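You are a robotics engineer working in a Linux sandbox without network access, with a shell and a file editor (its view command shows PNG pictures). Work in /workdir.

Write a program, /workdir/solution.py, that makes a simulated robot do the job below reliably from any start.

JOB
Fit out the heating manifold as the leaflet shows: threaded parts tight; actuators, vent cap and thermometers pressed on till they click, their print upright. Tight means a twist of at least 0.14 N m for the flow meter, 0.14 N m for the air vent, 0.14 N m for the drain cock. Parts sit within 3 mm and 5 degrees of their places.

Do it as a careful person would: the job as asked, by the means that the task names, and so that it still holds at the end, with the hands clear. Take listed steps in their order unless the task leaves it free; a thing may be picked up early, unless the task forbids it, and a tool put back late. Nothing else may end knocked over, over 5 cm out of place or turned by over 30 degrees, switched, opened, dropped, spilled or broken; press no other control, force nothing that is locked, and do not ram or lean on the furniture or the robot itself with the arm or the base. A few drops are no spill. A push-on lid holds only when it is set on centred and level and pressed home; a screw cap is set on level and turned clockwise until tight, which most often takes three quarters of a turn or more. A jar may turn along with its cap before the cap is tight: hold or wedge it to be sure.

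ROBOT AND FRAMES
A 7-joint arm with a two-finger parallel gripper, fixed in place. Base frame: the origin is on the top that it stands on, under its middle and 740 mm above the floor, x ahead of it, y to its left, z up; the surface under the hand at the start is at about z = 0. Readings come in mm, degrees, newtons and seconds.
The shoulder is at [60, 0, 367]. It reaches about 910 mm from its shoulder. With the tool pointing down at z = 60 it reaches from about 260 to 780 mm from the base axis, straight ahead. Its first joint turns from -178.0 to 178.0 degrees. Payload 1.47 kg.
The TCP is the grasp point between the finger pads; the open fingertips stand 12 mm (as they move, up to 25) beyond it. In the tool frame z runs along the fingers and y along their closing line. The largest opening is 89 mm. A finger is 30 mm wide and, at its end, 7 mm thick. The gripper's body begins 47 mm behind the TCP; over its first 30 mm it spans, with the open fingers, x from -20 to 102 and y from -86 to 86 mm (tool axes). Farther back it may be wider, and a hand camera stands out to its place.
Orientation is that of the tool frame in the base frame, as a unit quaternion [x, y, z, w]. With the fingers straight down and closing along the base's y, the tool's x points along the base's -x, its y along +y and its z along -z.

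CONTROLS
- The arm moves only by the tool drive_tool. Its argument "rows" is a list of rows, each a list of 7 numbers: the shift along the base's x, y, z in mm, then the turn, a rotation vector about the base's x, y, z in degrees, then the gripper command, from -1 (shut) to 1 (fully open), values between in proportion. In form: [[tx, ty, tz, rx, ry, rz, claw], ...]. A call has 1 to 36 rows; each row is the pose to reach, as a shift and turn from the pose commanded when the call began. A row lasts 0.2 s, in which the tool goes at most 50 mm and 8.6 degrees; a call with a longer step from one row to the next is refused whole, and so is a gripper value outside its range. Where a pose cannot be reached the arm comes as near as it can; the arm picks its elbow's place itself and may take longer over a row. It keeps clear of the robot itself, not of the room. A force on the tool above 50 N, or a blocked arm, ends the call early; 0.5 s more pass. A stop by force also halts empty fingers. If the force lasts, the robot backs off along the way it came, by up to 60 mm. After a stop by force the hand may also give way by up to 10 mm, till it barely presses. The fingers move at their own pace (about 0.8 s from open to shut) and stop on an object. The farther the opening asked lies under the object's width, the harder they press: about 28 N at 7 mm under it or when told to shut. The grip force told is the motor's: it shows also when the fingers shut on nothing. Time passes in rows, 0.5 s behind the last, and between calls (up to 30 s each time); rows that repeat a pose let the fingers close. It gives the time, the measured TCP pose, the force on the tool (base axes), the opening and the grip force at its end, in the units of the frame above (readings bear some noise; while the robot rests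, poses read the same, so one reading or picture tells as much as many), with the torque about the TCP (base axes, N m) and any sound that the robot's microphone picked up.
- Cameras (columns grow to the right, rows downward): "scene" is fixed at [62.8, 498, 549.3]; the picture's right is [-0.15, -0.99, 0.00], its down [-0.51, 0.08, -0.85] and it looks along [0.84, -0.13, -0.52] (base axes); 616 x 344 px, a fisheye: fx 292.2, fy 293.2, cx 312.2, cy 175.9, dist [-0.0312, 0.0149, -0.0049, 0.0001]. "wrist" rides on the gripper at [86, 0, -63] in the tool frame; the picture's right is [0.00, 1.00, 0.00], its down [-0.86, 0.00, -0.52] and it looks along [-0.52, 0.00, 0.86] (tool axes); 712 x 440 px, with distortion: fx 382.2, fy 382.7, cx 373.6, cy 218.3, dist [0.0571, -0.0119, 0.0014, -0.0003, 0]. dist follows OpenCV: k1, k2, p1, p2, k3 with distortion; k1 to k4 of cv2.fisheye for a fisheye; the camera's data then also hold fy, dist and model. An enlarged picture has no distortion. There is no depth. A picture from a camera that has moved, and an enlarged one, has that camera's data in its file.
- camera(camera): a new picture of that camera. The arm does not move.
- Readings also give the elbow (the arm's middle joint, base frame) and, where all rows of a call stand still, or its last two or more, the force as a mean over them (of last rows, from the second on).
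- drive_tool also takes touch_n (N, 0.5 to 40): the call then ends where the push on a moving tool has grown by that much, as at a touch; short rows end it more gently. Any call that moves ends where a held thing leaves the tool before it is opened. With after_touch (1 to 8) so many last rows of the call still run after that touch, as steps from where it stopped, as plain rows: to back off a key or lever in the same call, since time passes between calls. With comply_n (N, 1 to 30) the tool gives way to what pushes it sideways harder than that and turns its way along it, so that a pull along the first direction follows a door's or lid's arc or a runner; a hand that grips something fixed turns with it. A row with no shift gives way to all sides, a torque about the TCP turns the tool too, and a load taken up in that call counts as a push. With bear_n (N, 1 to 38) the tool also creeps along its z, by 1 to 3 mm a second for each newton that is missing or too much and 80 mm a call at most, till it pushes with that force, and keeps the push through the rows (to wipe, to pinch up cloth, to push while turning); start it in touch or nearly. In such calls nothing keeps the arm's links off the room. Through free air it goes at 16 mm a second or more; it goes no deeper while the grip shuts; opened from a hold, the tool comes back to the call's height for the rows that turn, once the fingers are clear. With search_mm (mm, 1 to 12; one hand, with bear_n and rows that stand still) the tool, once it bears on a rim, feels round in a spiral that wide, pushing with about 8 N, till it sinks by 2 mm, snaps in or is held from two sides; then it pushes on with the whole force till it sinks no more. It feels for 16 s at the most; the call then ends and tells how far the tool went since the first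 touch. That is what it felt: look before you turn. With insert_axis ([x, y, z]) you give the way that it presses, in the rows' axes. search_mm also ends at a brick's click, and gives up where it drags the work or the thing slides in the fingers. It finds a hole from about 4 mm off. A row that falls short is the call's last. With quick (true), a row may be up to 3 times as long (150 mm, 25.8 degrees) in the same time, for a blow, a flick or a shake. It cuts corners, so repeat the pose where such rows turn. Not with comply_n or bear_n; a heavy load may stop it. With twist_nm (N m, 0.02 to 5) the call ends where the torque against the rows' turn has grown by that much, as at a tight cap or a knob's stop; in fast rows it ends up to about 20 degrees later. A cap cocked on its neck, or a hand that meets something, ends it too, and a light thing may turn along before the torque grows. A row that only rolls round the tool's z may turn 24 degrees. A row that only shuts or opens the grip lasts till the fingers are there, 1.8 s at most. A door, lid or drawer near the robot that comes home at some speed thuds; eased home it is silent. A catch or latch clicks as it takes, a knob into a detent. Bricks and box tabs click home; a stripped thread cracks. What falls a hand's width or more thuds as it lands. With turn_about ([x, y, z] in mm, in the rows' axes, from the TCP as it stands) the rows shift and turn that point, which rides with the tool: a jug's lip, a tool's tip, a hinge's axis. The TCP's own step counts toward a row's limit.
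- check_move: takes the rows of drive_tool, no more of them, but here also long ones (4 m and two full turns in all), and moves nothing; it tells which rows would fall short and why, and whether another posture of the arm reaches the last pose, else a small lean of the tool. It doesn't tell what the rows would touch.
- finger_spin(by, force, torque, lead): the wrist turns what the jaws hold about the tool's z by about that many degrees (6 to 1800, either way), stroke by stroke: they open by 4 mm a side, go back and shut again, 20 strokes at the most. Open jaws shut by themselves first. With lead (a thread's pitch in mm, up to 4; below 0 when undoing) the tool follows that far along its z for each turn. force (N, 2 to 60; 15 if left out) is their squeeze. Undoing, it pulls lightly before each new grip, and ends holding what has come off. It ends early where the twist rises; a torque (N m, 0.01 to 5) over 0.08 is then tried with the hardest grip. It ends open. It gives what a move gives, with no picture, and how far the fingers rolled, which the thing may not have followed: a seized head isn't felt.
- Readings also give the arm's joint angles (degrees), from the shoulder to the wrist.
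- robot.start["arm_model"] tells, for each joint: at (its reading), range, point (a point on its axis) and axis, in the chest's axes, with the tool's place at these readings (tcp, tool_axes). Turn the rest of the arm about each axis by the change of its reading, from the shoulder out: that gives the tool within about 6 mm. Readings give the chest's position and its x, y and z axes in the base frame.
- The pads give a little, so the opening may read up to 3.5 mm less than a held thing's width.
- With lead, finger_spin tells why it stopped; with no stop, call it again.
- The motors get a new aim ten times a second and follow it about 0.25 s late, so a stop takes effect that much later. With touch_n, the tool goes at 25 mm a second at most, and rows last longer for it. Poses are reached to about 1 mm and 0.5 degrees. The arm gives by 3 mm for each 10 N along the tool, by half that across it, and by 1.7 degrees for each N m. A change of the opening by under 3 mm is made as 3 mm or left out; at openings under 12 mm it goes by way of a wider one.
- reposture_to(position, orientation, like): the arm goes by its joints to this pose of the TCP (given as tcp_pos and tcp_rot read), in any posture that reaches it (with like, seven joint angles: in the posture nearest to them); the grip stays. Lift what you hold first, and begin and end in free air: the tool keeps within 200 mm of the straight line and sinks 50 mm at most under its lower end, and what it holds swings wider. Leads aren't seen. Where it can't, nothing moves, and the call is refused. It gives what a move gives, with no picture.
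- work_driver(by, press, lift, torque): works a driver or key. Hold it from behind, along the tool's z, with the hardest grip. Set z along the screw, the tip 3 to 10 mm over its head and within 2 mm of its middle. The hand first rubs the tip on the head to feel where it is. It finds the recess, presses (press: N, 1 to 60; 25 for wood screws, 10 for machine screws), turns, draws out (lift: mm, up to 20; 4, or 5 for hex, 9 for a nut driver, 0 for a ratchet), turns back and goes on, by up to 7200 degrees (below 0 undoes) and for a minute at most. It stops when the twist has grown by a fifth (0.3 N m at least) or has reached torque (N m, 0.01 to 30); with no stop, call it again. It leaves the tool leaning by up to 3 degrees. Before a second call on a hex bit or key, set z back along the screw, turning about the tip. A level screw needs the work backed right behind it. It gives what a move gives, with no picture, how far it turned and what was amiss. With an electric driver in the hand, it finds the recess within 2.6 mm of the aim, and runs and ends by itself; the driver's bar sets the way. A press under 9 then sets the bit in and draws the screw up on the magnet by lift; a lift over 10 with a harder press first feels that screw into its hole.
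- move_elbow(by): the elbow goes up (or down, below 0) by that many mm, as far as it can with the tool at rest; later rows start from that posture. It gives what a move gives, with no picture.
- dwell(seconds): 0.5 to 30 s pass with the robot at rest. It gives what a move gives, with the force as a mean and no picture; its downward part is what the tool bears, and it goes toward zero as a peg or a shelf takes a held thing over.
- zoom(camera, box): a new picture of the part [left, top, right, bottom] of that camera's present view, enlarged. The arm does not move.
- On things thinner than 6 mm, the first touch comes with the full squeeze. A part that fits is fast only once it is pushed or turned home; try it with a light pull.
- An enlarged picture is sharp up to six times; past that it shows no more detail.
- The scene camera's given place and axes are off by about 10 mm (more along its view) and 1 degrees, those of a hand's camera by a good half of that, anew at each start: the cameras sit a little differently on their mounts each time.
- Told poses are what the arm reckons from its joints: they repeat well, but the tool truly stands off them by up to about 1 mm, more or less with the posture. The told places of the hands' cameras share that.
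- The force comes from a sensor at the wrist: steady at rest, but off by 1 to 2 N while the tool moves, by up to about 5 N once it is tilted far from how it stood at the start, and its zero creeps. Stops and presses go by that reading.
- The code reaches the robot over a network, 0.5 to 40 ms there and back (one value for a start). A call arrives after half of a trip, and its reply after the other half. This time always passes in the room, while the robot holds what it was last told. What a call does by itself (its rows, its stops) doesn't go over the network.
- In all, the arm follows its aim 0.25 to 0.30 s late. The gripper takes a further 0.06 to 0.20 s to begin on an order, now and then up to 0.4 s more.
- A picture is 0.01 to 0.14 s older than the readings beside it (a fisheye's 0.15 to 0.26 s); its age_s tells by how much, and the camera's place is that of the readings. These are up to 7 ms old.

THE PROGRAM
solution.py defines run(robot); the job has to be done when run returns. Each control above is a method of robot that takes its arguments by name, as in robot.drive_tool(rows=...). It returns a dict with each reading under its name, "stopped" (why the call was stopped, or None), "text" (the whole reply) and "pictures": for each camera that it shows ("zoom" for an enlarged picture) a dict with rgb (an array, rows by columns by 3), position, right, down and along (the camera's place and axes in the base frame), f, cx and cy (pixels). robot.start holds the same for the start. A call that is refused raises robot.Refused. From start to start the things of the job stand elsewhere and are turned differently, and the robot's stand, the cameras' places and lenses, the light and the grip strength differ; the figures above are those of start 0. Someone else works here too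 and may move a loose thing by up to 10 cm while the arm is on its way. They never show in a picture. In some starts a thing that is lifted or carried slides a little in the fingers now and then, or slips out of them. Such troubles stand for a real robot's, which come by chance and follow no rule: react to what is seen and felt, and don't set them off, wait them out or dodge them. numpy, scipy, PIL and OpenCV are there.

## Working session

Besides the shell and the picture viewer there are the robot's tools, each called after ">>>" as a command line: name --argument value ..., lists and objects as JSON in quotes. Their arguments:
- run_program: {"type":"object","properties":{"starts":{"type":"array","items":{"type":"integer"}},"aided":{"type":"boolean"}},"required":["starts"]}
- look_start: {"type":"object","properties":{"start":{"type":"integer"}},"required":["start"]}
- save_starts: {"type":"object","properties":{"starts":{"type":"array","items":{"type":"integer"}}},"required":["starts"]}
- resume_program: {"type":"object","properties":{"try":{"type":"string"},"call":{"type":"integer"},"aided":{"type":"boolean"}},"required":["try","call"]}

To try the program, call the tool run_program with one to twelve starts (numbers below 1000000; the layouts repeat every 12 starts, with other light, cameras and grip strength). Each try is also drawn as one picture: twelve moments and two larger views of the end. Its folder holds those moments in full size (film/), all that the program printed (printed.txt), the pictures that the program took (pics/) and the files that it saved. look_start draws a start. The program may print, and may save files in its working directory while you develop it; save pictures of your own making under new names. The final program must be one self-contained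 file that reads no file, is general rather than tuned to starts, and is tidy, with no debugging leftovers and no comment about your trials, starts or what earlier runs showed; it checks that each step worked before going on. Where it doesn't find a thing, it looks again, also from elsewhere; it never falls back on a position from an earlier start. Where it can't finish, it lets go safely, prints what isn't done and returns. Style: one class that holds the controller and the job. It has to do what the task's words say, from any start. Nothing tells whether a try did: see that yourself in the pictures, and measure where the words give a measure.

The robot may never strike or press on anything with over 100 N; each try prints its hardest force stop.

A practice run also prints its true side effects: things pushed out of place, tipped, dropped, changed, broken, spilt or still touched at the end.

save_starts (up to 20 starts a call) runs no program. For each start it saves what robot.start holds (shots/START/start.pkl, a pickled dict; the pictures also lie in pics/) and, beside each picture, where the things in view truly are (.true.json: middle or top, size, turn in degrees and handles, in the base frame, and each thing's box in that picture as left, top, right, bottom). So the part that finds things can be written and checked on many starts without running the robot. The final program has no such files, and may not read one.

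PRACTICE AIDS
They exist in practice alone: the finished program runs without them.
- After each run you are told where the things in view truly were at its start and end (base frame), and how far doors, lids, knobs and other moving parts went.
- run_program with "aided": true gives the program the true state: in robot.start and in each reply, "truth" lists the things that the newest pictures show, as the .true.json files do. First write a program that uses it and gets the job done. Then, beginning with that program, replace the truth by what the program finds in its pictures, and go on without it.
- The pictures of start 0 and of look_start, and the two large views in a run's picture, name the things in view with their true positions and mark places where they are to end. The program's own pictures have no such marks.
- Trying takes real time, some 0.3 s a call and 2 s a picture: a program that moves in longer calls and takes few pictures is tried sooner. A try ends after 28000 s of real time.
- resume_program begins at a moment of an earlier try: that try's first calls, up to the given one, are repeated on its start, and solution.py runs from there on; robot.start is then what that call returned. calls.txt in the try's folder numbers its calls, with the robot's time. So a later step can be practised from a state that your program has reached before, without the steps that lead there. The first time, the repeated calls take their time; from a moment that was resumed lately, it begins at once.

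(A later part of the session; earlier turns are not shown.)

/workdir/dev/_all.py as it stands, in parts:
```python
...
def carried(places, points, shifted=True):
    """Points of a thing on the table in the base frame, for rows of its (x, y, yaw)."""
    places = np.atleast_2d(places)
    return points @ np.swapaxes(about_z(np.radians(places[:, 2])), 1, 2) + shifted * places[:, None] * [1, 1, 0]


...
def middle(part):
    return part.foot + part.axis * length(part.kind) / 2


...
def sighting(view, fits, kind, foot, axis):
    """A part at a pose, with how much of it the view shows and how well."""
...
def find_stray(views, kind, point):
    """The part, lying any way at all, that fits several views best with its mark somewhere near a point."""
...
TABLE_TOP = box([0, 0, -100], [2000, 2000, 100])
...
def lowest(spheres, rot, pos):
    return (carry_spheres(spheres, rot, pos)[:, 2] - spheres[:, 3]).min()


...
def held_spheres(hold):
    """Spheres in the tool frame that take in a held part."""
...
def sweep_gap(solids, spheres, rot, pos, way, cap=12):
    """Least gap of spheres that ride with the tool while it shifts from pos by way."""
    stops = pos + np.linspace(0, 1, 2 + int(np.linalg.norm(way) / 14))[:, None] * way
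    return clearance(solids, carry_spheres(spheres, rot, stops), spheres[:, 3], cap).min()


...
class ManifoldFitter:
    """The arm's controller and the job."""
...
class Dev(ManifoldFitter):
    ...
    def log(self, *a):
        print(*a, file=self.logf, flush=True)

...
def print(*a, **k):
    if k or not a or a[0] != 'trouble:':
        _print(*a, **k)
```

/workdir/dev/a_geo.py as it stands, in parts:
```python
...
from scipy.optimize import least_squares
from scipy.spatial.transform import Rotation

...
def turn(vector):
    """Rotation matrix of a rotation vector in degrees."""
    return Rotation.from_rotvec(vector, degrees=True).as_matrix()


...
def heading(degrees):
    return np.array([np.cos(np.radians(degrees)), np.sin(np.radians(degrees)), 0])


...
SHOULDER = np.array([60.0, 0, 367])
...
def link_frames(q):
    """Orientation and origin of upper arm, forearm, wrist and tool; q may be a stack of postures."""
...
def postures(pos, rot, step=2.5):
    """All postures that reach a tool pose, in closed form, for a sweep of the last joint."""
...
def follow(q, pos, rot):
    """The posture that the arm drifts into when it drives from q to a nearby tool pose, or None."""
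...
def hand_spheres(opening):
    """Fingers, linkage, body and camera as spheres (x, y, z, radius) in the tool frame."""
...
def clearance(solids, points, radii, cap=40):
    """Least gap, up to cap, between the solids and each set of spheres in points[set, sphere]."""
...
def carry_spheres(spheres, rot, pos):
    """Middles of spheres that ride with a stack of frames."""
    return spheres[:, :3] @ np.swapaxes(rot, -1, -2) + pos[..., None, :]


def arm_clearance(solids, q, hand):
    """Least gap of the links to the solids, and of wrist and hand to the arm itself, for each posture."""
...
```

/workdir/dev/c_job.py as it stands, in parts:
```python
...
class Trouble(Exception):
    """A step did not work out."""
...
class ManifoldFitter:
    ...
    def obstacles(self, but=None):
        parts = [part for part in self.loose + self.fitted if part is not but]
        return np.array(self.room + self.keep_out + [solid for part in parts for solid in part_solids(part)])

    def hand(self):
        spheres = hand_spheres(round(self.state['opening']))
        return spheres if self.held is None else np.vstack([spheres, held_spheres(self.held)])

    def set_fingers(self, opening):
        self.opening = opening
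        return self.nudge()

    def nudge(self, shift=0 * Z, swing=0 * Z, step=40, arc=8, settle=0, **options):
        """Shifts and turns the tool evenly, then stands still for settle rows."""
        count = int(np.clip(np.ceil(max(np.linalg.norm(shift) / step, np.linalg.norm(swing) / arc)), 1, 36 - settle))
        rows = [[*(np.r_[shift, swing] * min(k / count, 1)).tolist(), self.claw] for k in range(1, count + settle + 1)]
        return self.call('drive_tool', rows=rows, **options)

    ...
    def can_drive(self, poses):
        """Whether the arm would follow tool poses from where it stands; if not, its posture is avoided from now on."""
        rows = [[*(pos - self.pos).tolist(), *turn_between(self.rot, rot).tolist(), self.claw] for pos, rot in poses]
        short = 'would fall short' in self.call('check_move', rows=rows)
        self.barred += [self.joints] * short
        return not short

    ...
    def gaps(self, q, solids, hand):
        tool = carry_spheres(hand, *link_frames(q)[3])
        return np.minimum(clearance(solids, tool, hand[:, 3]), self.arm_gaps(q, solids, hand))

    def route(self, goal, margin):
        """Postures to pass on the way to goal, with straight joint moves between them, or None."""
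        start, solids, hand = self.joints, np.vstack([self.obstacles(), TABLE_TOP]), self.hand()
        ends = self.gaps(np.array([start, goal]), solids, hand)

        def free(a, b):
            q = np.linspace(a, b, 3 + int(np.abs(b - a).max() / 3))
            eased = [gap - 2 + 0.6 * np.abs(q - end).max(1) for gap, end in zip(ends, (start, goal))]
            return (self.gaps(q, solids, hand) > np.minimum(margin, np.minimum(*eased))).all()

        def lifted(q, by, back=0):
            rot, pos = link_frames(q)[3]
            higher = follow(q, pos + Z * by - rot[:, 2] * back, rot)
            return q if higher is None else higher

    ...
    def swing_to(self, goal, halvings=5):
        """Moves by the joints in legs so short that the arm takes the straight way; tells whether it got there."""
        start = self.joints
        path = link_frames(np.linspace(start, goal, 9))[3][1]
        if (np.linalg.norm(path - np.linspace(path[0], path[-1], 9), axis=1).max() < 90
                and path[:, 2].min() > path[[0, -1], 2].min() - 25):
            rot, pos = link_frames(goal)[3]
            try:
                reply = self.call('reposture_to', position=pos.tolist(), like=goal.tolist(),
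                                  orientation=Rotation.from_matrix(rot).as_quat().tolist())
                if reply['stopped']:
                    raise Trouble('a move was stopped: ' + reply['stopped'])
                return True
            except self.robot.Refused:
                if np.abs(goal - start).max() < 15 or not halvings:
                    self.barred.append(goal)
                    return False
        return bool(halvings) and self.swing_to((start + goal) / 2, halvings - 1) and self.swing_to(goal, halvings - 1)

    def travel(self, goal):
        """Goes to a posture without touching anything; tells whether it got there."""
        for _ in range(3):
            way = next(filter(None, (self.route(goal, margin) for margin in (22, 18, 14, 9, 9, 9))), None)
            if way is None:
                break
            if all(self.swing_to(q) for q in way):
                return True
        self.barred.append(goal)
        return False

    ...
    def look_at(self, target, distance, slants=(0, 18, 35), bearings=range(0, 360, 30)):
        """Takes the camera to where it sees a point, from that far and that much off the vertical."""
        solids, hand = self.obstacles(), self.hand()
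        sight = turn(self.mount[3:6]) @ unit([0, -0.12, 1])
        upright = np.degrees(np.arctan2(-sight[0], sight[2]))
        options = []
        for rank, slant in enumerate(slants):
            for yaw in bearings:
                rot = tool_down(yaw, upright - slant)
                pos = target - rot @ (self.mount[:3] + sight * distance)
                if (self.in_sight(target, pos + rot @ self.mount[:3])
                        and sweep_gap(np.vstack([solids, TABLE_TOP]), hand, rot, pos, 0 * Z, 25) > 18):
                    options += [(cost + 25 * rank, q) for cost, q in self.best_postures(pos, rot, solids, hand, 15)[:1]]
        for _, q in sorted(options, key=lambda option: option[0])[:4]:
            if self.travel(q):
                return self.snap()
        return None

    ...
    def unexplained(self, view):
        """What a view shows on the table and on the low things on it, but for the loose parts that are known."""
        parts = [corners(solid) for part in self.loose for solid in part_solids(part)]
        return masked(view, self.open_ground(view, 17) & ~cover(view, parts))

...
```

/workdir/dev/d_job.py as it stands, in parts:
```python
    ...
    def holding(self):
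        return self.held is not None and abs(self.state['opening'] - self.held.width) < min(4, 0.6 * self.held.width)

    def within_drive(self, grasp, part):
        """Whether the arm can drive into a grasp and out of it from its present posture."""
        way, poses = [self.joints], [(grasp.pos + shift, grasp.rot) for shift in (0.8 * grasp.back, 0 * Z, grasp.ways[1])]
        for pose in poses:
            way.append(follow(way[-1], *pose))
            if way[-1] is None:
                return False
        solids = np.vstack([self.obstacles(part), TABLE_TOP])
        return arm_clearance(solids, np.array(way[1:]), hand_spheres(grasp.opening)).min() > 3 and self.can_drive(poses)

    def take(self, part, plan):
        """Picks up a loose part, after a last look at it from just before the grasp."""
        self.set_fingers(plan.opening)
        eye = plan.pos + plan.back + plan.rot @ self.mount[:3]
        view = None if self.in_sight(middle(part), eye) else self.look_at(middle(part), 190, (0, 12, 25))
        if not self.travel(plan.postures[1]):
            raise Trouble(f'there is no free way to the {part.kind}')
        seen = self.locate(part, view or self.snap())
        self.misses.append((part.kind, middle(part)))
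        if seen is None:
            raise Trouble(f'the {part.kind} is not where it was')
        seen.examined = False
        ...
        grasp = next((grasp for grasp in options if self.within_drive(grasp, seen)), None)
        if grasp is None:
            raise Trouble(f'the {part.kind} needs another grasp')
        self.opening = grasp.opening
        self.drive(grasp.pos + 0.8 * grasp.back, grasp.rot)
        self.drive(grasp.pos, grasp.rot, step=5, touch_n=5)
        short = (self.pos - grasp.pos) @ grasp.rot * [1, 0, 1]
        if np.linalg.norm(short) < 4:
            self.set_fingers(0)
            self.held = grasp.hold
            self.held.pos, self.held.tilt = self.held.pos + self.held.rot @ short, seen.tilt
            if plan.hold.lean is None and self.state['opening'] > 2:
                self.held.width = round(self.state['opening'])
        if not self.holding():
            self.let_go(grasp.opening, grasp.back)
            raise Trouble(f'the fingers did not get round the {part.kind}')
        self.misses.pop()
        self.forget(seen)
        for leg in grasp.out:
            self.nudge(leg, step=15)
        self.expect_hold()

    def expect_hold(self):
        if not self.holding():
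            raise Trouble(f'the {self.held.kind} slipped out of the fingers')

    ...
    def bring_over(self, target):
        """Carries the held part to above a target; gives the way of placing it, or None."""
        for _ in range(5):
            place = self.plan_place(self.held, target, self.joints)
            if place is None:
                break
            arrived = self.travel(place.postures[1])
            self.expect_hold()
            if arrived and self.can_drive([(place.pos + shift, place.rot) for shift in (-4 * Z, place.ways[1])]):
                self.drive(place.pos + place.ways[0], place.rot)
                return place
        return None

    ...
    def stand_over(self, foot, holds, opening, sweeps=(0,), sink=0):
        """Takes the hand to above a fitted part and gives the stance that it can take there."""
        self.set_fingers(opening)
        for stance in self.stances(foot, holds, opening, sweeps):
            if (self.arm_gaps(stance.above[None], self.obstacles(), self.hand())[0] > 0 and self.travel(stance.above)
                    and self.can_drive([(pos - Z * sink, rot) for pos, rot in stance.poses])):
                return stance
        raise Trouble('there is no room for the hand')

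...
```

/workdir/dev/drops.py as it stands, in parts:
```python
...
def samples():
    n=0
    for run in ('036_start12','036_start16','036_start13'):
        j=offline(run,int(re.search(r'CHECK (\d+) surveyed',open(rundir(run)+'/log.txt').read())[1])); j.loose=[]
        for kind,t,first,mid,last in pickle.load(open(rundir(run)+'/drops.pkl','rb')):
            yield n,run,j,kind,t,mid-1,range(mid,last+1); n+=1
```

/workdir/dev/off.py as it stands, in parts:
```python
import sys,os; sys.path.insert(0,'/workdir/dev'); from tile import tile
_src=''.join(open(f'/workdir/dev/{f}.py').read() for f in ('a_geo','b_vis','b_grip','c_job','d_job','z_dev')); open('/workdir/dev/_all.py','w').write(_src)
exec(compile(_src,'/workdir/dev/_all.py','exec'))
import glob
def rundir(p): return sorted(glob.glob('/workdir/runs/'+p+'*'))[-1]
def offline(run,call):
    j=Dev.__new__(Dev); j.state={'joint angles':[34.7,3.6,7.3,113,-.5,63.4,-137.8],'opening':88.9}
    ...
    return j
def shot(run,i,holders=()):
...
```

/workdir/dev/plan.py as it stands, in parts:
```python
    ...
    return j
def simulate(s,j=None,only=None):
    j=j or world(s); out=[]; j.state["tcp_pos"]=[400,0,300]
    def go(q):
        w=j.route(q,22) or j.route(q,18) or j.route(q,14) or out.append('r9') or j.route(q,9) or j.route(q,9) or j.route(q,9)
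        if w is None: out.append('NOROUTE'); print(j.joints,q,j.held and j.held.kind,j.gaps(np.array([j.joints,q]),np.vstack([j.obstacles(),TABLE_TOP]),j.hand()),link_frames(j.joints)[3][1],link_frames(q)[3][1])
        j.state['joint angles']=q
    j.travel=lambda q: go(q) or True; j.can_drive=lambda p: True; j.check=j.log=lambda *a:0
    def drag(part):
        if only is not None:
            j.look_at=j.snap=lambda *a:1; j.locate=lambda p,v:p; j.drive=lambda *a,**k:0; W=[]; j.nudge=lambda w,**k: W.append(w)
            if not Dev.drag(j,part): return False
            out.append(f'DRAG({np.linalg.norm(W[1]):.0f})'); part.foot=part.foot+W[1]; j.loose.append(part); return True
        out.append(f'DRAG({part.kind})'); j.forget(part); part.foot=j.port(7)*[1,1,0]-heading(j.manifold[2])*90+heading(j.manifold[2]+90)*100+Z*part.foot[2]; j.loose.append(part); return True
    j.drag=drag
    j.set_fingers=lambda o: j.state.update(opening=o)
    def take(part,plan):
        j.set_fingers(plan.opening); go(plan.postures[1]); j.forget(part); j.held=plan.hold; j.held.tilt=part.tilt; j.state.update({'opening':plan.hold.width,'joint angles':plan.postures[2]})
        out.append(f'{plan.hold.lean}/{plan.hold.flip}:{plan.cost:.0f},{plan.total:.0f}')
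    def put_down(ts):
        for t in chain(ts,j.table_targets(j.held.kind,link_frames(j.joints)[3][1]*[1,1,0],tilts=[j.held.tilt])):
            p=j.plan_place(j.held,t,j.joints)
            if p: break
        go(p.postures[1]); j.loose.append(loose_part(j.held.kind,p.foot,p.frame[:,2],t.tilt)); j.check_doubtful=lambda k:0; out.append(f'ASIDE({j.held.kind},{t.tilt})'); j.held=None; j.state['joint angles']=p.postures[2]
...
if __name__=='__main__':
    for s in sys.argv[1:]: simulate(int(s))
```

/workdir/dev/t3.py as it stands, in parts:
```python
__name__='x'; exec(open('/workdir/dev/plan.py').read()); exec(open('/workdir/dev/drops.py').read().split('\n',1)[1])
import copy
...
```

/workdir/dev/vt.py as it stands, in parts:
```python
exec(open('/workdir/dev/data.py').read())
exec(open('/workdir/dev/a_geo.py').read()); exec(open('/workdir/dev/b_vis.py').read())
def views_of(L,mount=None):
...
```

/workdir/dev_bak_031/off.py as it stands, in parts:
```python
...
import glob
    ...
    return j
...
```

```bash
cd /workdir && cp -r dev dev_bak_037 && python3 - <<'P'
import re
a=open('dev/a_geo.py').read()
a=a.replace("from scipy.spatial.transform import Rotation","from scipy.sparse.csgraph import dijkstra\nfrom scipy.spatial.distance import cdist\nfrom scipy.spatial.transform import Rotation")
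open('dev/a_geo.py','w').write(a)
c=open('dev/c_job.py').read()
old=c[c.index("    def route(self, goal, margin):"):c.index("        def lifted(q, by, back=0):")]
new='''    def leg_test(self, goal, margin):
        """A test for straight joint moves on the way to goal; the margin shrinks next to a start or a goal with less room."""
        start, solids, hand = self.joints, self.surroundings(), self.hand()
        ends = np.maximum(self.gaps(np.array([start, goal]), solids, hand) - 2, 4)

        def free_at(q):
            eased = [gap + 0.6 * np.abs(q - end).max(1) for gap, end in zip(ends, (start, goal))]
            return (self.gaps(q, solids, hand) > np.minimum(margin, np.minimum(*eased))).all()

        return lambda a, b: all(free_at(np.linspace(a, b, 2 + int(np.abs(b - a).max() / step))) for step in (7, 1))

    def safest_track(self, start, end):
        """Points of a way across the bench that keeps off its edges and off all that a falling part could get into."""
        grid = np.mgrid[-375:401:25, -600:601:25, 70:71].reshape(3, -1).T
        cells = np.vstack([start, end, carried(self.manifold, grid)[0]]) * [1, 1, 0]
        edge = np.r_[100, 100, np.minimum(grid[:, 0] + 380, 610 - np.abs(grid[:, 1])) - 40]
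        room = np.minimum(clearance(self.room, cells[:, None] + 70 * Z, np.zeros(1), 150), edge)
        beyond_reach = np.maximum(0, np.abs(np.linalg.norm(cells - SHOULDER * [1, 1, 0], axis=1) - 490) - 220)
        hazard = 1 + 12 * np.exp(-(np.maximum(room, 0) / 45) ** 2) + 0.1 * beyond_reach
        apart = cdist(cells, cells) + 0.01
        before = dijkstra(np.where(apart < 57, apart * (hazard + hazard[:, None]), 0), indices=1, return_predecessors=True)[1]
        track = [0]
        while before[track[-1]] >= 0:
            track.append(before[track[-1]])
        return cells[track + [1]]

    def low_route(self, goal, margin):
        """Postures that carry the held part to goal close above open table, where a slip does least harm, or None."""
        start, hand, free = self.joints, self.hand(), self.leg_test(goal, margin)
        load = held_spheres(self.held)[:, :3].mean(0)
        track = self.safest_track(*(pos + rot @ load for rot, pos in zip(*link_frames(np.array([start, goal]))[3])))
        gone = np.r_[0, np.linalg.norm(np.diff(track, axis=0), axis=1).cumsum()]
        stations = []
        for share in np.linspace(0, 1, 2 + int(max(gone[-1] / 75, np.abs(goal - start).max() / 35)))[1:-1]:
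            q = start + (goal - start) * share
            rot = link_frames(q)[3][0]
            pos = [np.interp(share * gone[-1], gone, values) for values in track.T] - rot @ load
            choices = [follow(q, pos + Z * (height - lowest(hand, rot, pos)), rot) for height in (45, 65, 90, 125, 170)]
            stations.append([q for q in choices if q is not None and min(abs(q[1]), abs(q[5])) > 4 and free(q, q)])

        def onward(q, ahead):
            if not ahead:
                return [goal] if free(q, goal) else None
            for k, choice in enumerate(ahead[0]):
                if choice is not None and np.abs(choice - q).max() < 70 and free(q, choice):
                    rest = onward(choice, ahead[1:])
                    if rest:
                        return [choice] + rest
                    ahead[0][k] = None
            return None

        return onward(start, [choices for choices in stations if choices])

    def route(self, goal, margin):
        """Postures to pass on the way to goal, with straight joint moves between them, or None."""
        start, free = self.joints, self.leg_test(goal, margin)

'''
c=c.replace(old,new)
c=c.replace('''    def hand(self):
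''','''    def surroundings(self, but=None):
        return np.vstack([self.obstacles(but), TABLE_TOP])

    def hand(self):
''')
c=c.replace('''    def travel(self, goal):
        """Goes to a posture without touching anything; tells whether it got there."""
        for _ in range(3):
            way = next(filter(None, (self.route(goal, margin) for margin in (22, 18, 14, 9, 9, 9))), None)
''','''    def stand_clear(self, opening=None):
        """Backs off gently if the hand has too little room for a swift move, or for going to another opening."""
        solids, hand, pos, rot = self.surroundings(), self.hand(), self.pos, self.rot
        wanted = hand if opening is None else np.vstack([hand_spheres(round(width)) for width in np.linspace(self.state['opening'], opening, 4)])

        def merit(way):
            return (sweep_gap(solids, wanted, rot, pos + way, 0 * Z) - 0.02 * np.linalg.norm(way)
                    + 4 * sweep_gap(solids, hand, rot, pos + 0.15 * way, 0.85 * way, 6))

        if sweep_gap(solids, wanted, rot, pos, 0 * Z) < 7:
            asides = [0 * Z] + [20 * heading(way) for way in range(0, 360, 45)]
            ways = [Z * up - rot[:, 2] * back + aside for up, back in product((0, 25, 55), repeat=2) for aside in asides]
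            self.nudge(max(ways, key=merit), step=5, touch_n=8)

    def ready_fingers(self, opening):
        self.stand_clear(opening)
        self.set_fingers(opening)

    def travel(self, goal):
        """Goes to a posture without touching anything; tells whether it got there."""
        planners = [(self.low_route, margin) for margin in (20, 12) if self.held]
        planners += [(self.route, margin) for margin in (22, 18, 14, 9, 9, 9)]
        for _ in range(3):
            self.stand_clear()
            way = next(filter(None, (planner(goal, margin) for planner, margin in planners)), None)
''')
c=c.replace('''                    raise Trouble('a move was stopped: ' + reply['stopped'])
                return True
''','''                    raise Trouble('a move was stopped: ' + reply['stopped'])
                self.expect_hold()
                return True
''')
c=c.replace("sweep_gap(np.vstack([solids, TABLE_TOP]), hand, rot, pos, 0 * Z, 25) > 18","sweep_gap(np.vstack([solids, TABLE_TOP]), hand, rot, pos, 0 * Z, 25) > 18")
open('dev/c_job.py','w').write(c)
d=open('dev/d_job.py').read()
d=d.replace('''        if not self.holding():
            raise Trouble(f'the {self.held.kind} slipped''','''        if self.held is not None and not self.holding():
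            raise Trouble(f'the {self.held.kind} slipped''')
d=d.replace("        self.set_fingers(plan.opening)\n","        self.ready_fingers(plan.opening)\n")
d=d.replace("            self.set_fingers(0)\n            if not self.travel(plan.postures[1]):","            self.ready_fingers(0)\n            if not self.travel(plan.postures[1]):")
d=d.replace('''can take there."""
        self.set_fingers(opening)''','''can take there."""
        self.ready_fingers(opening)''')
d=d.replace("solids = np.vstack([self.obstacles(part), TABLE_TOP])\n        return arm_clearance(solids, np.array(way[1:]), hand_spheres(grasp.opening)).min() > 3","return arm_clearance(self.surroundings(part), np.array(way[1:]), hand_spheres(grasp.opening)).min() > 3")
d=d.replace("np.vstack([self.obstacles(), TABLE_TOP])","self.surroundings()")
d=d.replace('''            arrived = self.travel(place.postures[1])
            self.expect_hold()
            if arrived and self.can_drive(''','''            if self.travel(place.postures[1]) and self.can_drive(''')
open('dev/d_job.py','w').write(d)
p=open('dev/plan.py').read()
p=p.replace('''        w=j.route(q,22) or''','''        t=time.time(); w=j.held and (j.low_route(q,20) or j.low_route(q,12))
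        if j.held:
            ww=[j.joints]+(w or j.route(q,22) or j.route(q,9) or [q]); Q=np.vstack([np.linspace(a,b,12) for a,b in zip(ww,ww[1:])]); R,P=link_frames(Q)[3]; hs=held_spheres(j.held)
            H=(carry_spheres(hs,R,P)[...,2]-hs[:,3]).min(1); C=carry_spheres(hs,R,P).mean(1); ds=np.linalg.norm(np.diff(C,axis=0),axis=1)
            loc=(C-j.manifold*[1,1,0])@turn(Z*j.manifold[2]); over=(abs(loc[:,0])<85)&(abs(loc[:,1]-20)<195)
            STAT.append((bool(w),(H[1:]*ds).sum()/ds.sum(),H.max(),ds.sum(),(over[1:]*ds).sum(),len(ww)-1,time.time()-t)); out.append('L' if w else 'HIGH')
        w=w or j.route(q,22) or''')
p=p.replace("def simulate(","STAT=[]\ndef simulate(")
p=p.replace("    j.set_fingers=lambda o: j.state.update(opening=o)","    j.ready_fingers=j.set_fingers=lambda o: j.state.update(opening=o)")
p=p.replace("simulate(int(s))","simulate(int(s))\n    S=np.array(STAT,float)\n    for ok in (1,0):\n        if (S[:,0]==ok).any(): print(ok,(S[:,0]==ok).sum(),'meanH maxH len over legs cpu',S[S[:,0]==ok,1:].mean(0),S[S[:,0]==ok,1:].max(0))")
open('dev/plan.py','w').write(p)
P
export OMP_NUM_THREADS=1; (python3 dev/plan.py 0 1 2 > /tmp/p1.txt 2>&1 &) ; python3 dev/plan.py 3 4 5 > /tmp/p2.txt 2>&1; sleep 20; cat /tmp/p1.txt /tmp/p2.txt | sed 's/[0-9]*\/[01]:[0-9,]*//g; s/  */ /g'
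```

```text
Traceback (most recent call last):
 File "/workdir/dev/plan.py", line 70, in <module>
 for s in sys.argv[1:]: simulate(int(s))
 ~~~~~~~~^^^^^^^^
 File "/workdir/dev/plan.py", line 66, in simulate
 z=j.stand_over(st.part.foot,[touch_of(fit.top,fit.straddle,*x) for x in (SLANTED_FIRST if fit.finish=='dial' else UPRIGHT_FIRST)],fit.straddle); out.extend([f'tL{z.hold.lean}']*bool(z.hold.lean))
 File "/workdir/dev/_all.py", line 1899, in stand_over
 if (self.arm_gaps(stance.above[None], self.obstacles(), self.hand())[0] > 0 and self.travel(stance.above)
 ~~~~~~~~~~~^^^^^^^^^^^^^^
 File "/workdir/dev/plan.py", line 32, in <lambda>
 j.travel=lambda q: go(q) or True; j.can_drive=lambda p: True; j.check=j.log=lambda *a:0
 ~~^^^
 File "/workdir/dev/plan.py", line 30, in go
 if w is None: out.append('NOROUTE'); print(j.joints,q,j.held and j.held.kind,j.gaps(np.array([j.joints,q]),np.vstack([j.obstacles(),TABLE_TOP]),j.hand()),link_frames(j.joints)[3][1],link_frames(q)[3][1])
 ~~~~~^^^^^^^^^^^^^^^^^^^^^^^^^^^^^^^^^^^^^^^^^^^^^^^^^^^^^^^^^^^^^^^^^^^^^^^^^^^^^^^^^^^^^^^^^^^^^^^^^^^^^^^^^^^^^^^^^^^^^^^^^^^^^^^^^^^^^^^^^^^^^^^^^^^^^^^^^^^^^^^^^
 File "/workdir/dev/_all.py", line 2234, in print
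 if k or not a or a[0] != 'trouble:':
 ^^^^^^^^^^^^^^^^^^
ValueError: The truth value of an array with more than one element is ambiguous. Use a.any() or a.all()
Traceback (most recent call last):
 File "/workdir/dev/plan.py", line 70, in <module>
 for s in sys.argv[1:]: simulate(int(s))
 ~~~~~~~~^^^^^^^^
 File "/workdir/dev/plan.py", line 66, in simulate
 z=j.stand_over(st.part.foot,[touch_of(fit.top,fit.straddle,*x) for x in (SLANTED_FIRST if fit.finish=='dial' else UPRIGHT_FIRST)],fit.straddle); out.extend([f'tL{z.hold.lean}']*bool(z.hold.lean))
 File "/workdir/dev/_all.py", line 1899, in stand_over
 if (self.arm_gaps(stance.above[None], self.obstacles(), self.hand())[0] > 0 and self.travel(stance.above)
 ~~~~~~~~~~~^^^^^^^^^^^^^^
 File "/workdir/dev/plan.py", line 32, in <lambda>
 j.travel=lambda q: go(q) or True; j.can_drive=lambda p: True; j.check=j.log=lambda *a:0
 ~~^^^
 File "/workdir/dev/plan.py", line 30, in go
 if w is None: out.append('NOROUTE'); print(j.joints,q,j.held and j.held.kind,j.gaps(np.array([j.joints,q]),np.vstack([j.obstacles(),TABLE_TOP]),j.hand()),link_frames(j.joints)[3][1],link_frames(q)[3][1])
 ~~~~~^^^^^^^^^^^^^^^^^^^^^^^^^^^^^^^^^^^^^^^^^^^^^^^^^^^^^^^^^^^^^^^^^^^^^^^^^^^^^^^^^^^^^^^^^^^^^^^^^^^^^^^^^^^^^^^^^^^^^^^^^^^^^^^^^^^^^^^^^^^^^^^^^^^^^^^^^^^^^^^^^
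 File "/workdir/dev/_all.py", line 2234, in print
 if k or not a or a[0] != 'trouble:':
 ^^^^^^^^^^^^^^^^^^
ValueError: The truth value of an array with more than one element is ambiguous. Use a.any() or a.all()
```

```bash
cd /workdir && python3 - <<'P'
p=open('dev/plan.py').read()
p=p.replace("    def go(q):\n","""    def sync():
        R,P=link_frames(j.joints)[3]; j.state['tcp_pos']=P; j.state['tcp_rot']=Rotation.from_matrix(R).as_quat()
    def nudge(w,**k):
        q=follow(j.joints,j.pos+w,j.rot); out.append('back'+('' if q is not None else '!'))
        if q is not None: j.state['joint angles']=q
    j.nudge=nudge
    def go(q):
        sync(); j.stand_clear()
""")
p=p.replace("    j.ready_fingers=j.set_fingers=lambda o: j.state.update(opening=o)","    j.set_fingers=lambda o: j.state.update(opening=o)\n    j.ready_fingers=lambda o: (sync(),j.stand_clear(o),j.set_fingers(o))")
p=p.replace("j.set_fingers(plan.opening); go(","j.ready_fingers(plan.opening); go(")
p=p.replace("print(j.joints,q,","print('',j.joints,q,")
open('dev/plan.py','w').write(p)
P
export OMP_NUM_THREADS=1; (python3 dev/plan.py 0 1 2 > /tmp/p1.txt 2>&1 &) ; python3 dev/plan.py 3 4 5 > /tmp/p2.txt 2>&1; sleep 20; cat /tmp/p1.txt /tmp/p2.txt | sed 's/[0-9]*\/[01]:[0-9,]*//g; s/  */ /g' | cut -c1-600
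```

```text
0 43s L ASIDE(red thermometer,0) | mete HIGH s120 back | mete L s120 back | mete L ASIDE(flow meter,96) L s120 back | ring L | ring HIGH | ring L | cock L s120 | vent HIGH s120 | cap L | inse L | inse HIGH | inse !!no valve insert was found | actu L | actu L | actu L ASIDE(actuator,90) L | ther L s90 tL45 | ther L s120 tL45
1 44s | mete L s120 back | mete HIGH s120 back | mete L s120 back | ring L | ring L | ring L | cock HIGH s60L15 | vent L ASIDE(air vent,88) HIGH s120 | cap L | inse L tL15 | inse HIGH tL15 | inse L | actu L tL15 | actu L tL15 | actu L ASIDE(actuator,90) HIGH | ther L s90 tL45 | ther L s120 tL45
2 41s | mete L s120 back | mete L s120 back | mete L ASIDE(flow meter,96) L s120 back | ring L | ring HIGH | ring L | cock L s120L15 tL15 | vent HIGH s120 | cap L | inse L | inse HIGH | inse L | actu HIGH | actu HIGH | actu L ASIDE(actuator,90) L | ther L s90 tL45 | ther L s120 tL45
1 43 meanH maxH len over legs cpu [ 88.08 143.86 575.35 96.19 6.98 0.21] [145.37 199.02 941.27 362.88 12. 0.51]
0 14 meanH maxH len over legs cpu [158.57 225.44 832.18 321.68 2.79 0.66] [ 245.63 471.11 1642.22 628.52 4. 1.46]
3 38s None/None:15,183 L ASIDE(flow meter,96) | mete L s120 back | mete HIGH s120 back | mete L ASIDE(flow meter,96) HIGH s120 back | ring L | ring L | ring L | cock L s90L15 tL15 | vent L ASIDE(air vent,88) L s120 | cap L | inse L tL15 | inse L tL15 | inse HIGH | actu HIGH tL15 | actu L | actu L | ther L s90 tL45 | ther L s120 tL45
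4 41s | mete L s120 back | mete L s120 back | mete L s120 back | ring L | ring L | ring L | cock L s120L15 tL15 | vent HIGH s120 | cap L | inse L | inse L | inse L | actu L | actu L | actu HIGH | ther L s90 tL45 | ther L s120 tL45
5 44s None/None:29,159 L ASIDE(air vent,88) | mete HIGH s120 back | mete L s120 back | mete L ASIDE(flow meter,96) L s120 back | ring L | ring L | ring L | cock L s120 | vent HIGH s120 | cap L | inse L | inse L | inse HIGH | actu L | actu L | actu L | ther L s90 tL45 | ther HIGH s120 tL45
1 46 meanH maxH len over legs cpu [ 84.1 146.56 587.94 100.76 7.35 0.2 ] [ 123.47 176.29 1235.77 205.77 14. 0.72]
0 10 meanH maxH len over legs cpu [149.51 206.42 700.03 260.74 2.8 0.53] [ 256.71 451.08 1524.16 445.04 4. 1.01]
```

```bash
cd /workdir && cat > /tmp/b.py <<'P'
import sys,copy
src=open('/workdir/dev/plan.py').read().split("if __name__")[0]
exec(src)
CASES=[]
orig=ManifoldFitter.low_route
def spy(self,goal,margin):
    if margin==20: CASES.append((dict(manifold=self.manifold,room=self.room,loose=list(self.loose),fitted=list(self.fitted),held=self.held,state=dict(self.state),keep_out=[],barred=[],random=self.random),goal))
    return orig(self,goal,margin)
ManifoldFitter.low_route=spy
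for s in sys.argv[2:]: simulate(int(s))
pickle.dump(CASES,open(sys.argv[1],'wb'))
P
export OMP_NUM_THREADS=1; (python3 /tmp/b.py dev/carry_a.pkl 0 1 2 3 4 5 > /dev/null 2>&1 &) ; python3 /tmp/b.py dev/carry_b.pkl 6 7 8 9 10 11 | grep -c "NOROUTE\|!!"; sleep 25
cat > dev/t4.py <<'P'
exec(open('/workdir/dev/off.py').read())
CASES=pickle.load(open('dev/carry_a.pkl','rb'))+pickle.load(open('dev/carry_b.pkl','rb'))
def mk(c):
    j=ManifoldFitter.__new__(ManifoldFitter); j.__dict__.update(c); return j
def stats(j,w):
    ww=[j.joints]+w; Q=np.vstack([np.linspace(a,b,12) for a,b in zip(ww,ww[1:])]); R,P=link_frames(Q)[3]; hs=held_spheres(j.held)
    H=(carry_spheres(hs,R,P)[...,2]-hs[:,3]).min(1); C=carry_spheres(hs,R,P).mean(1); ds=np.linalg.norm(np.diff(C,axis=0),axis=1)
    loc=(C-j.manifold*[1,1,0])@turn(Z*j.manifold[2]); over=(abs(loc[:,0])<85)&(abs(loc[:,1]-20)<195)
    return (H[1:]*ds).sum()/ds.sum(),H.max(),ds.sum(),(over[1:]*ds).sum(),len(w)
if __name__=='__main__' and len(sys.argv)==1:
    S=[]
    for n,(c,goal) in enumerate(CASES):
        j=mk(c); t=time.time(); w=j.low_route(goal,20) or j.low_route(goal,12); ok=bool(w); w=w or j.route(goal,22) or j.route(goal,9) or [goal]
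        S.append((ok,*stats(j,w),time.time()-t))
    S=np.array(S,float)
    for ok in (1,0):
        if (S[:,0]==ok).any(): print(ok,(S[:,0]==ok).sum(),'meanH maxH len over legs cpu',S[S[:,0]==ok,1:].mean(0),S[S[:,0]==ok,1:].max(0))
    print(np.nonzero(S[:,0]==0)[0].tolist())
P
python3 dev/t4.py
```

```text
0
1 166 meanH maxH len over legs cpu [ 87.6 145.6 582.8  96.2   7.2   0.2] [ 145.4  212.1 1235.8  362.9   16.     0.8]
0 56 meanH maxH len over legs cpu [174.3 245.7 787.2 291.4   2.7   0.6] [ 304.5  618.7 1661.1  628.5    4.     2.1]
[1, 6, 9, 12, 20, 25, 27, 30, 35, 43, 46, 49, 51, 52, 59, 61, 71, 72, 84, 91, 95, 103, 107, 112, 120, 121, 124, 134, 137, 139, 140, 143, 156, 157, 158, 159, 162, 165, 174, 176, 178, 179, 180, 183, 193, 194, 197, 199, 201, 203, 204, 207, 211, 212, 214, 215]
```

```bash
cd /workdir && cat > /tmp/c.py <<'P'
import sys; sys.argv.append('x')
exec(open('/workdir/dev/t4.py').read())
for n in (1,6,9,12,20,25,27,30):
    c,goal=CASES[n]; j=mk(c); start,hand,free=j.joints,j.hand(),j.leg_test(goal,12)
    load = held_spheres(j.held)[:, :3].mean(0)
    track = j.safest_track(*(pos + rot @ load for rot, pos in zip(*link_frames(np.array([start, goal]))[3])))
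    gone = np.r_[0, np.linalg.norm(np.diff(track, axis=0), axis=1).cumsum()]
    print(n,j.held.kind,j.held.lean,start.round(),goal.round())
    s=''
    for share in np.linspace(0, 1, 2 + int(max(gone[-1] / 75, np.abs(goal - start).max() / 35)))[1:-1]:
        q = start + (goal - start) * share
        rot = link_frames(q)[3][0]
        xy=np.array([np.interp(share * gone[-1], gone, values) for values in track.T]); pos = xy - rot @ load
        ch = [follow(q, pos + Z * (height - lowest(hand, rot, pos)), rot) for height in (45, 65, 90, 125, 170)]
        s+=f" ({xy[0]:.0f},{xy[1]:.0f},{rot[2,2]:.1f})"+''.join('N' if q is None else 's' if min(abs(q[1]), abs(q[5])) <= 4 else 'o' if free(q,q) else 'x' for q in ch)
    print(s)
P
python3 /tmp/c.py
```

```text
1 flow meter 55 [  15.   29.   18.  128.   52.   43. -141.] [-41.  24.   3. 130.  42.  72.  22.]
 (398,324,-0.7)ooooo (470,319,-0.7)ooooo (530,282,-0.7)ooooo (582,231,-0.7)ooooo (631,178,-0.7)xoooo (647,108,-0.7)xxxxo (628,39,-0.7)xxxxx (576,-12,-0.6)xxxxx (525,-64,-0.6)xxxxx (455,-82,-0.6)xxxxx
6 lock ring 0 [ 5. 46.  2. 90. -2. 45. 37.] [  1.   0.  -3. 148.   0.  32.  43.]
 (615,27,-1.0)xxxoo (563,-25,-1.0)xxxoo (493,-47,-1.0)ooooo
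9 air vent 75 [ 23.  40.  -1.  98.  -7.  54. -25.] [ -89.   50.   39.  121.   17.   80. -147.]
 (605,173,-0.9)ooooo (641,115,-0.9)NNNNN (632,48,-0.8)NNNNN (584,-4,-0.7)xxxxx (535,-54,-0.6)xxxxx (483,-102,-0.5)xxxxx (415,-118,-0.4)xxxxx
12 valve insert 0 [-29.  -8.   3. 171.   2.  16. -13.] [  0.  -3.  11. 161.   2.  22. -20.]
 (319,-58,-1.0)sxxoo (355,-6,-1.0)xsooo
20 flow meter 55 [ 15.  11.  15. 155.  88.  36.  22.] [ 11.  38.  15. 152. 106. -61.  13.]
 (330,233,-0.8)xosoo (358,172,-0.9)oosoo (406,124,-1.0)oosoo (454,76,-1.0)oooso (494,23,-1.0)ooooo (506,-43,-1.0)ooooo (461,-92,-0.9)ooooo (413,-140,-0.8)ooooo (357,-170,-0.7)ooooo
25 drain cock 55 [   3.   20.   40.  143.    7.   48. -151.] [-64.  20.  -5. 136.   6.  79.   0.]
 (255,204,-0.8)ooooo (324,179,-0.8)ooooo (387,143,-0.8)ooooo (439,91,-0.8)ooooo (490,38,-0.8)ooooo (506,-34,-0.8)xxxxx (463,-90,-0.7)xxxxx (410,-142,-0.7)xxxxx (358,-195,-0.7)xxxxx (306,-247,-0.7)xxxxx (253,-300,-0.7)xxxxx (199,-347,-0.6)xxxxx (146,-310,-0.6)ooooo (147,-240,-0.6)xoooo
27 air vent 45 [ 10.  38.  -1. 139. -75. -42.   5.] [-64.  22.  -1. 126.   8.  76.   5.]
 (480,292,-0.8)ooooo (548,265,-0.9)oosoo (601,212,-0.9)ssooo (650,156,-1.0)ooooo (656,85,-1.0)ooooo (614,26,-1.0)ooooo (549,-9,-1.0)ooooo (494,-58,-1.0)xoooo (441,-111,-0.9)xxxxo (388,-164,-0.9)xxxxx (336,-217,-0.9)xxxxx (278,-259,-0.8)xxxxx
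30 valve insert 30 [-77.  29.  -6. 138.   4. -16.   4.] [ -73.   19.    0.  153. -142.  -36.   11.]
 (128,-474,-0.9)ooooo (150,-410,-0.9)oooos (193,-360,-0.9)xooxs (241,-312,-0.9)xxxxs (289,-264,-0.9)xxoos (286,-200,-0.9)xxxos (251,-145,-0.9)xxxos
```

```bash
cd /workdir && python3 - <<'P'
c=open('dev/c_job.py').read()
old=c[c.index("    def safest_track(self"):c.index("    def route(self, goal, margin):")]
new='''    def safest_track(self, start, end, berth):
        """Points of a way across the bench that keeps off its edges, off all that a falling part could get into,
        and by berth off tall things."""
        grid = np.mgrid[-375:401:25, -600:601:25, 0:1].reshape(3, -1).T
        cells = np.vstack([start, end, carried(self.manifold, grid)[0]]) * [1, 1, 0]
        edge = np.r_[100, 100, np.minimum(grid[:, 0] + 380, 610 - np.abs(grid[:, 1])) - 40]
        low, tall = (clearance(self.room, cells[:, None] + Z * height, np.zeros(1), 200) for height in (70, 260))
        beyond_reach = np.maximum(0, np.abs(np.linalg.norm(cells - SHOULDER * [1, 1, 0], axis=1) - 490) - 220)
        hazard = 1 + 12 * np.exp(-(np.minimum(low, edge).clip(0) / 45) ** 2) + 0.1 * beyond_reach + 20 * (tall < berth)
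        apart = cdist(cells, cells) + 0.01
        before = dijkstra(np.where(apart < 57, apart * (hazard + hazard[:, None]), 0), indices=1, return_predecessors=True)[1]
        track = [0]
        while before[track[-1]] >= 0:
            track.append(before[track[-1]])
        return cells[track + [1]]

    def low_route(self, goal, margin, berth):
        """Postures that carry the held part to goal close above open table, where a slip does least harm, or None.

        Without a berth the part goes straight there.
        """
        start, hand, free = self.joints, self.hand(), self.leg_test(goal, margin)
        load = held_spheres(self.held)[:, :3].mean(0)
        track = np.array([pos + rot @ load for rot, pos in zip(*link_frames(np.array([start, goal]))[3])])
        track = self.safest_track(*track, berth) if berth else track
        gone = np.r_[0, np.linalg.norm(np.diff(track, axis=0), axis=1).cumsum()]
        stations = []
        for share in np.linspace(0, 1, 2 + int(max(gone[-1] / 75, np.abs(goal - start).max() / 35)))[1:-1]:
            q = start + (goal - start) * share
            rot = link_frames(q)[3][0]
            pos = [np.interp(share * gone[-1], gone, values) for values in track.T] - rot @ load
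            choices = [follow(q, pos + Z * (height - lowest(hand, rot, pos)), rot) for height in (45, 65, 90, 120, 160)]
            stations.append([q for q in choices if q is not None and min(abs(q[1]), abs(q[5])) > 4 and free(q, q)])
        stations.append([goal])

        def onward(q, ahead):
            for skipped, choices in enumerate(ahead[:3]):
                for k, choice in enumerate(choices):
                    if choice is not None and np.abs(choice - q).max() < 75 and free(q, choice):
                        rest = onward(choice, ahead[skipped + 1:])
                        if rest or choice is goal:
                            return [choice] + (rest or [])
                        choices[k] = None
            return None

        return onward(start, stations)

'''
c=c.replace(old,new)
c=c.replace('''        planners = [(self.low_route, margin) for margin in (20, 12) if self.held]
        planners += [(self.route, margin) for margin in (22, 18, 14, 9, 9, 9)]
''','''        planners = [(self.low_route, margin, berth) for berth in (60, 190, 0) for margin in (18, 12) if self.held]
        planners += [(self.route, margin) for margin in (22, 18, 14, 9, 9, 9)]
''').replace("(planner(goal, margin) for planner, margin in planners)","(planner(goal, *terms) for planner, *terms in planners)")
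open('dev/c_job.py','w').write(c)
t=open('dev/t4.py').read()
t=t.replace("w=j.low_route(goal,20) or j.low_route(goal,12); ok=bool(w);","ok,w=next(((k+1,w) for k,(b,m) in enumerate(product((60,190,0),(18,12))) for w in [j.low_route(goal,m,b)] if w),(0,None));").replace("for ok in (1,0)","for ok in range(7)")
open('dev/t4.py','w').write(t)
p=open('dev/plan.py').read()
p=p.replace("(j.low_route(q,20) or j.low_route(q,12))","next(filter(None,(j.low_route(q,m,b) for b in (60,190,0) for m in (18,12))),None)")
open('dev/plan.py','w').write(p)
P
export OMP_NUM_THREADS=1; python3 dev/t4.py
```

```text
0 13 meanH maxH len over legs cpu [173.9 242.1 735.8 282.8   2.5   1.1] [ 290.2  548.5 1383.7  628.5    3.     2.6]
1 149 meanH maxH len over legs cpu [ 84.6 138.7 560.1  89.6   7.    0.1] [ 140.3  202.1 1199.4  217.7   16.     0.3]
2 16 meanH maxH len over legs cpu [ 99.1 147.3 578.1 142.    6.8   0.3] [136.5 189.  920.5 341.6  11.    0.5]
3 35 meanH maxH len over legs cpu [ 94.8 144.  613.9 289.3   7.7   0.6] [134.6 178.2 858.6 467.3  12.    0.9]
4 2 meanH maxH len over legs cpu [101.2 181.3 751.9 417.9   8.5   0.7] [118.1 198.8 771.5 443.8   9.    0.8]
5 2 meanH maxH len over legs cpu [119.9 161.6 411.  229.6   5.    0.9] [127.5 163.1 477.3 257.2   6.    1.2]
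6 5 meanH maxH len over legs cpu [100.3 145.  484.9 255.    5.6   0.9] [137.5 164.8 736.1 401.5   8.    1.2]
[9, 12, 49, 59, 107, 112, 139, 143, 156, 157, 178, 180, 194]
```

```bash
cd /workdir && python3 - <<'P'
c=open('dev/c_job.py').read()
old=c[c.index("    def safest_track(self"):c.index("        apart = cdist(")]
new='''    def safest_track(self, start, end, depth):
        """Points of a way across the bench that keeps off its edges and off all that a falling part could get into.

        It stays within depth behind the manifold's middle, if it can.
        """
        grid = np.mgrid[-375:401:25, -600:601:25, 0:1].reshape(3, -1).T
        cells = np.vstack([start, end, carried(self.manifold, grid)[0]]) * [1, 1, 0]
        x, y, _ = np.vstack([np.zeros((2, 3)), grid]).T
        room = np.minimum(clearance(self.room, cells[:, None] + 70 * Z, np.zeros(1), 150), np.minimum(x + 340, 570 - np.abs(y)))
        beyond_reach = np.maximum(0, np.abs(np.linalg.norm(cells - SHOULDER * [1, 1, 0], axis=1) - 490) - 220)
        hazard = 1 + 12 * np.exp(-(room.clip(0) / 45) ** 2) + 0.1 * beyond_reach + 30 * (x > depth) * (np.abs(y) < 260)
'''
c=c.replace(old,new).replace("def low_route(self, goal, margin, berth)","def low_route(self, goal, margin, depth)").replace("Without a berth the part goes straight there.","It takes the safest track within depth or, with no depth, the straight one.").replace("self.safest_track(*track, berth) if berth else track","self.safest_track(*track, depth) if depth else track").replace("(self.low_route, margin, berth) for berth in (60, 190, 0)","(self.low_route, margin, depth) for depth in (400, 110, 60, None)").replace("(45, 65, 90, 120, 160)","(40, 60, 85, 115, 155)")
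open('dev/c_job.py','w').write(c)
P
sed -i 's/(60,190,0)/(400,110,60,None)/; s/range(7)/range(9)/' dev/t4.py dev/plan.py; export OMP_NUM_THREADS=1; python3 dev/t4.py
```

```text
0 13 meanH maxH len over legs cpu [185.4 260.6 777.4 300.7   2.8   1.4] [ 290.2  548.5 1383.7  628.5    4.     2.9]
1 143 meanH maxH len over legs cpu [ 81.  135.3 566.   86.    7.1   0.2] [ 137.   197.1 1199.6  206.    16.     0.3]
2 20 meanH maxH len over legs cpu [ 97.4 145.1 595.3 136.2   6.5   0.4] [132.6 184.  947.4 385.   11.    0.6]
3 33 meanH maxH len over legs cpu [ 91.6 143.5 594.5 191.8   7.6   0.6] [136.2 157.2 919.6 415.7  11.    0.8]
4 3 meanH maxH len over legs cpu [ 98.9 157.5 594.3 139.6   7.    0.6] [118.3 162.6 837.5 183.8  11.    0.8]
5 2 meanH maxH len over legs cpu [109.4 159.6 502.8 297.8   6.5   0.5] [129.  164.1 504.2 313.7   7.    0.6]
6 2 meanH maxH len over legs cpu [104.9 155.5 838.9 309.    8.5   1. ] [ 121.5  155.9 1065.1  429.7    9.     1. ]
8 6 meanH maxH len over legs cpu [109.6 136.4 434.9 274.5   4.8   1.2] [133.8 159.8 746.7 410.7   8.    1.9]
[9, 12, 35, 72, 107, 112, 124, 156, 157, 159, 165, 180, 194]
```

```bash
cd /workdir && sed -i 's/for depth in (400, 110, 60, None)/for depth in (400, 110, None)/' dev/c_job.py && sed -i 's/(400,110,60,None)/(400,110,None)/' dev/t4.py dev/plan.py && cat > dev/t5.py <<'P'
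# re-run the EXAMINEs of a run offline
exec(open('/workdir/dev/off.py').read())
import re
def examines(run):
    ck=None; shots=[]
    for l in open(rundir(run)+'/log.txt'):
        if l.startswith('CHECK'): ck=int(l.split()[1])
        m=re.match(r'\d+ shot (\d+)',l)
        if m: shots.append(int(m[1]))
        m=re.match(r'EXAMINE ([a-z ]+) \[([^\]]*)\] (.*)',l)
        if m: yield ck,m[1],np.array(m[2].split(),float),shots[-3:],m[3]
if __name__=='__main__':
  for run in sys.argv[1:]:
    for ck,kind,pt,ss,res in examines(run):
        if res=='False' and os.environ.get('ALL') is None: continue
        j=offline(run,ck); j.loose=[p for p in j.loose if np.linalg.norm(middle(p)[:2]-pt[:2])>60]
        V=[j.unexplained(shot(run,i,j.holders)) for i in ss]
        p=find_stray(V,kind,pt); seen=[sighting(v,v.fits,kind,p.foot,p.axis) for v in V]
        T=[t for v in V for t in v.truth if kind in t['name']]
        d=min([np.linalg.norm(np.array(t['centre'])-middle(p)) for t in T]+[999])
        print(run[-2:],ss,kind,middle(p).round(),'tilt %.0f out %.2f worth %.2f'%(p.tilt,p.outline,p.worth),'shown',[round(s.shown,2) for s in seen].__str__().replace('np.float64',''),'match',[round(float(s.match),2) for s in seen],'err %.0f'%d,flush=True)
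P
export OMP_NUM_THREADS=1; (python3 dev/t5.py 037_start1 > /tmp/p1.txt &); python3 dev/t5.py 037_start2; sleep 5; cat /tmp/p1.txt
```

```text
t2 [30, 31, 32] flow meter [243. 289.  14.] tilt 90 out 0.36 worth 0.50 shown [(0.38), (0.5), (0.5)] match [0.69, 0.04, 0.97] err 154
t2 [50, 51, 52] flow meter [273. 111.  31.] tilt 44 out 0.52 worth 0.68 shown [(0.89), (0.77), (0.78)] match [0.69, 0.5, 0.78] err 2
t2 [71, 72, 73] flow meter [287. 290.  16.] tilt 92 out 0.40 worth 0.52 shown [(0.38), (0.5), (0.47)] match [0.0, 0.53, 0.79] err 119
t2 [83, 84, 85] drain cock [403. 138.  14.] tilt 87 out 0.55 worth 0.72 shown [(1.0), (1.0), (1.0)] match [0.69, 0.77, 0.62] err 1
t2 [90, 91, 92] vent cap [255. 128.  43.] tilt 28 out 0.19 worth 0.26 shown [(0.79), (0.0), (0.67)] match [0.07, -1.0, 0.52] err 999
t2 [108, 109, 110] valve insert [450.  67.  11.] tilt 77 out 0.35 worth 0.47 shown [(1.0), (1.0), (1.0)] match [0.58, 0.69, 0.15] err 1
t2 [155, 156, 157] actuator [ 332. -150.   27.] tilt 0 out 0.69 worth 0.87 shown [(1.0), (1.0), (1.0)] match [0.66, 0.73, 0.79] err 0
t2 [187, 188, 189] valve insert [450.  67.  11.] tilt 76 out 0.37 worth 0.49 shown [(1.0), (1.0), (1.0)] match [0.59, 0.76, 0.18] err 1
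t2 [217, 218, 219] valve insert [450.  67.  11.] tilt 78 out 0.35 worth 0.47 shown [(1.0), (1.0), (1.0)] match [0.58, 0.7, 0.16] err 1
t2 [277, 278, 279] valve insert [450.  67.  11.] tilt 77 out 0.39 worth 0.52 shown [(1.0), (1.0), (1.0)] match [0.48, 0.81, 0.26] err 1
t2 [346, 347, 348] valve insert [449.  67.  10.] tilt 79 out 0.38 worth 0.51 shown [(1.0), (1.0), (1.0)] match [0.57, 0.73, 0.22] err 1
t2 [521, 522, 523] actuator [335.  22.  21.] tilt 89 out 0.59 worth 0.75 shown [(0.95), (0.89), (0.94)] match [0.62, 0.63, 0.67] err 1
t2 [538, 539, 540] red thermometer [441. 241.  15.] tilt 177 out 0.68 worth 0.91 shown [(0.99), (0.97), (0.97)] match [0.98, 0.87, 0.89] err 0
t1 [43, 44, 45] flow meter [ 203. -194.   18.] tilt 88 out 0.28 worth 0.43 shown [(0.29), (0.54), (0.47)] match [0.48, 0.28, 0.95] err 395
t1 [97, 98, 99] flow meter [340. -70.  15.] tilt 89 out 0.51 worth 0.70 shown [(0.49), (0.39), (0.48)] match [0.97, 0.64, 0.7] err 84
t1 [109, 110, 111] air vent [388.  84.  18.] tilt 86 out 0.46 worth 0.70 shown [(1.0), (1.0), (1.0)] match [0.9, 0.92, 0.98] err 1
```

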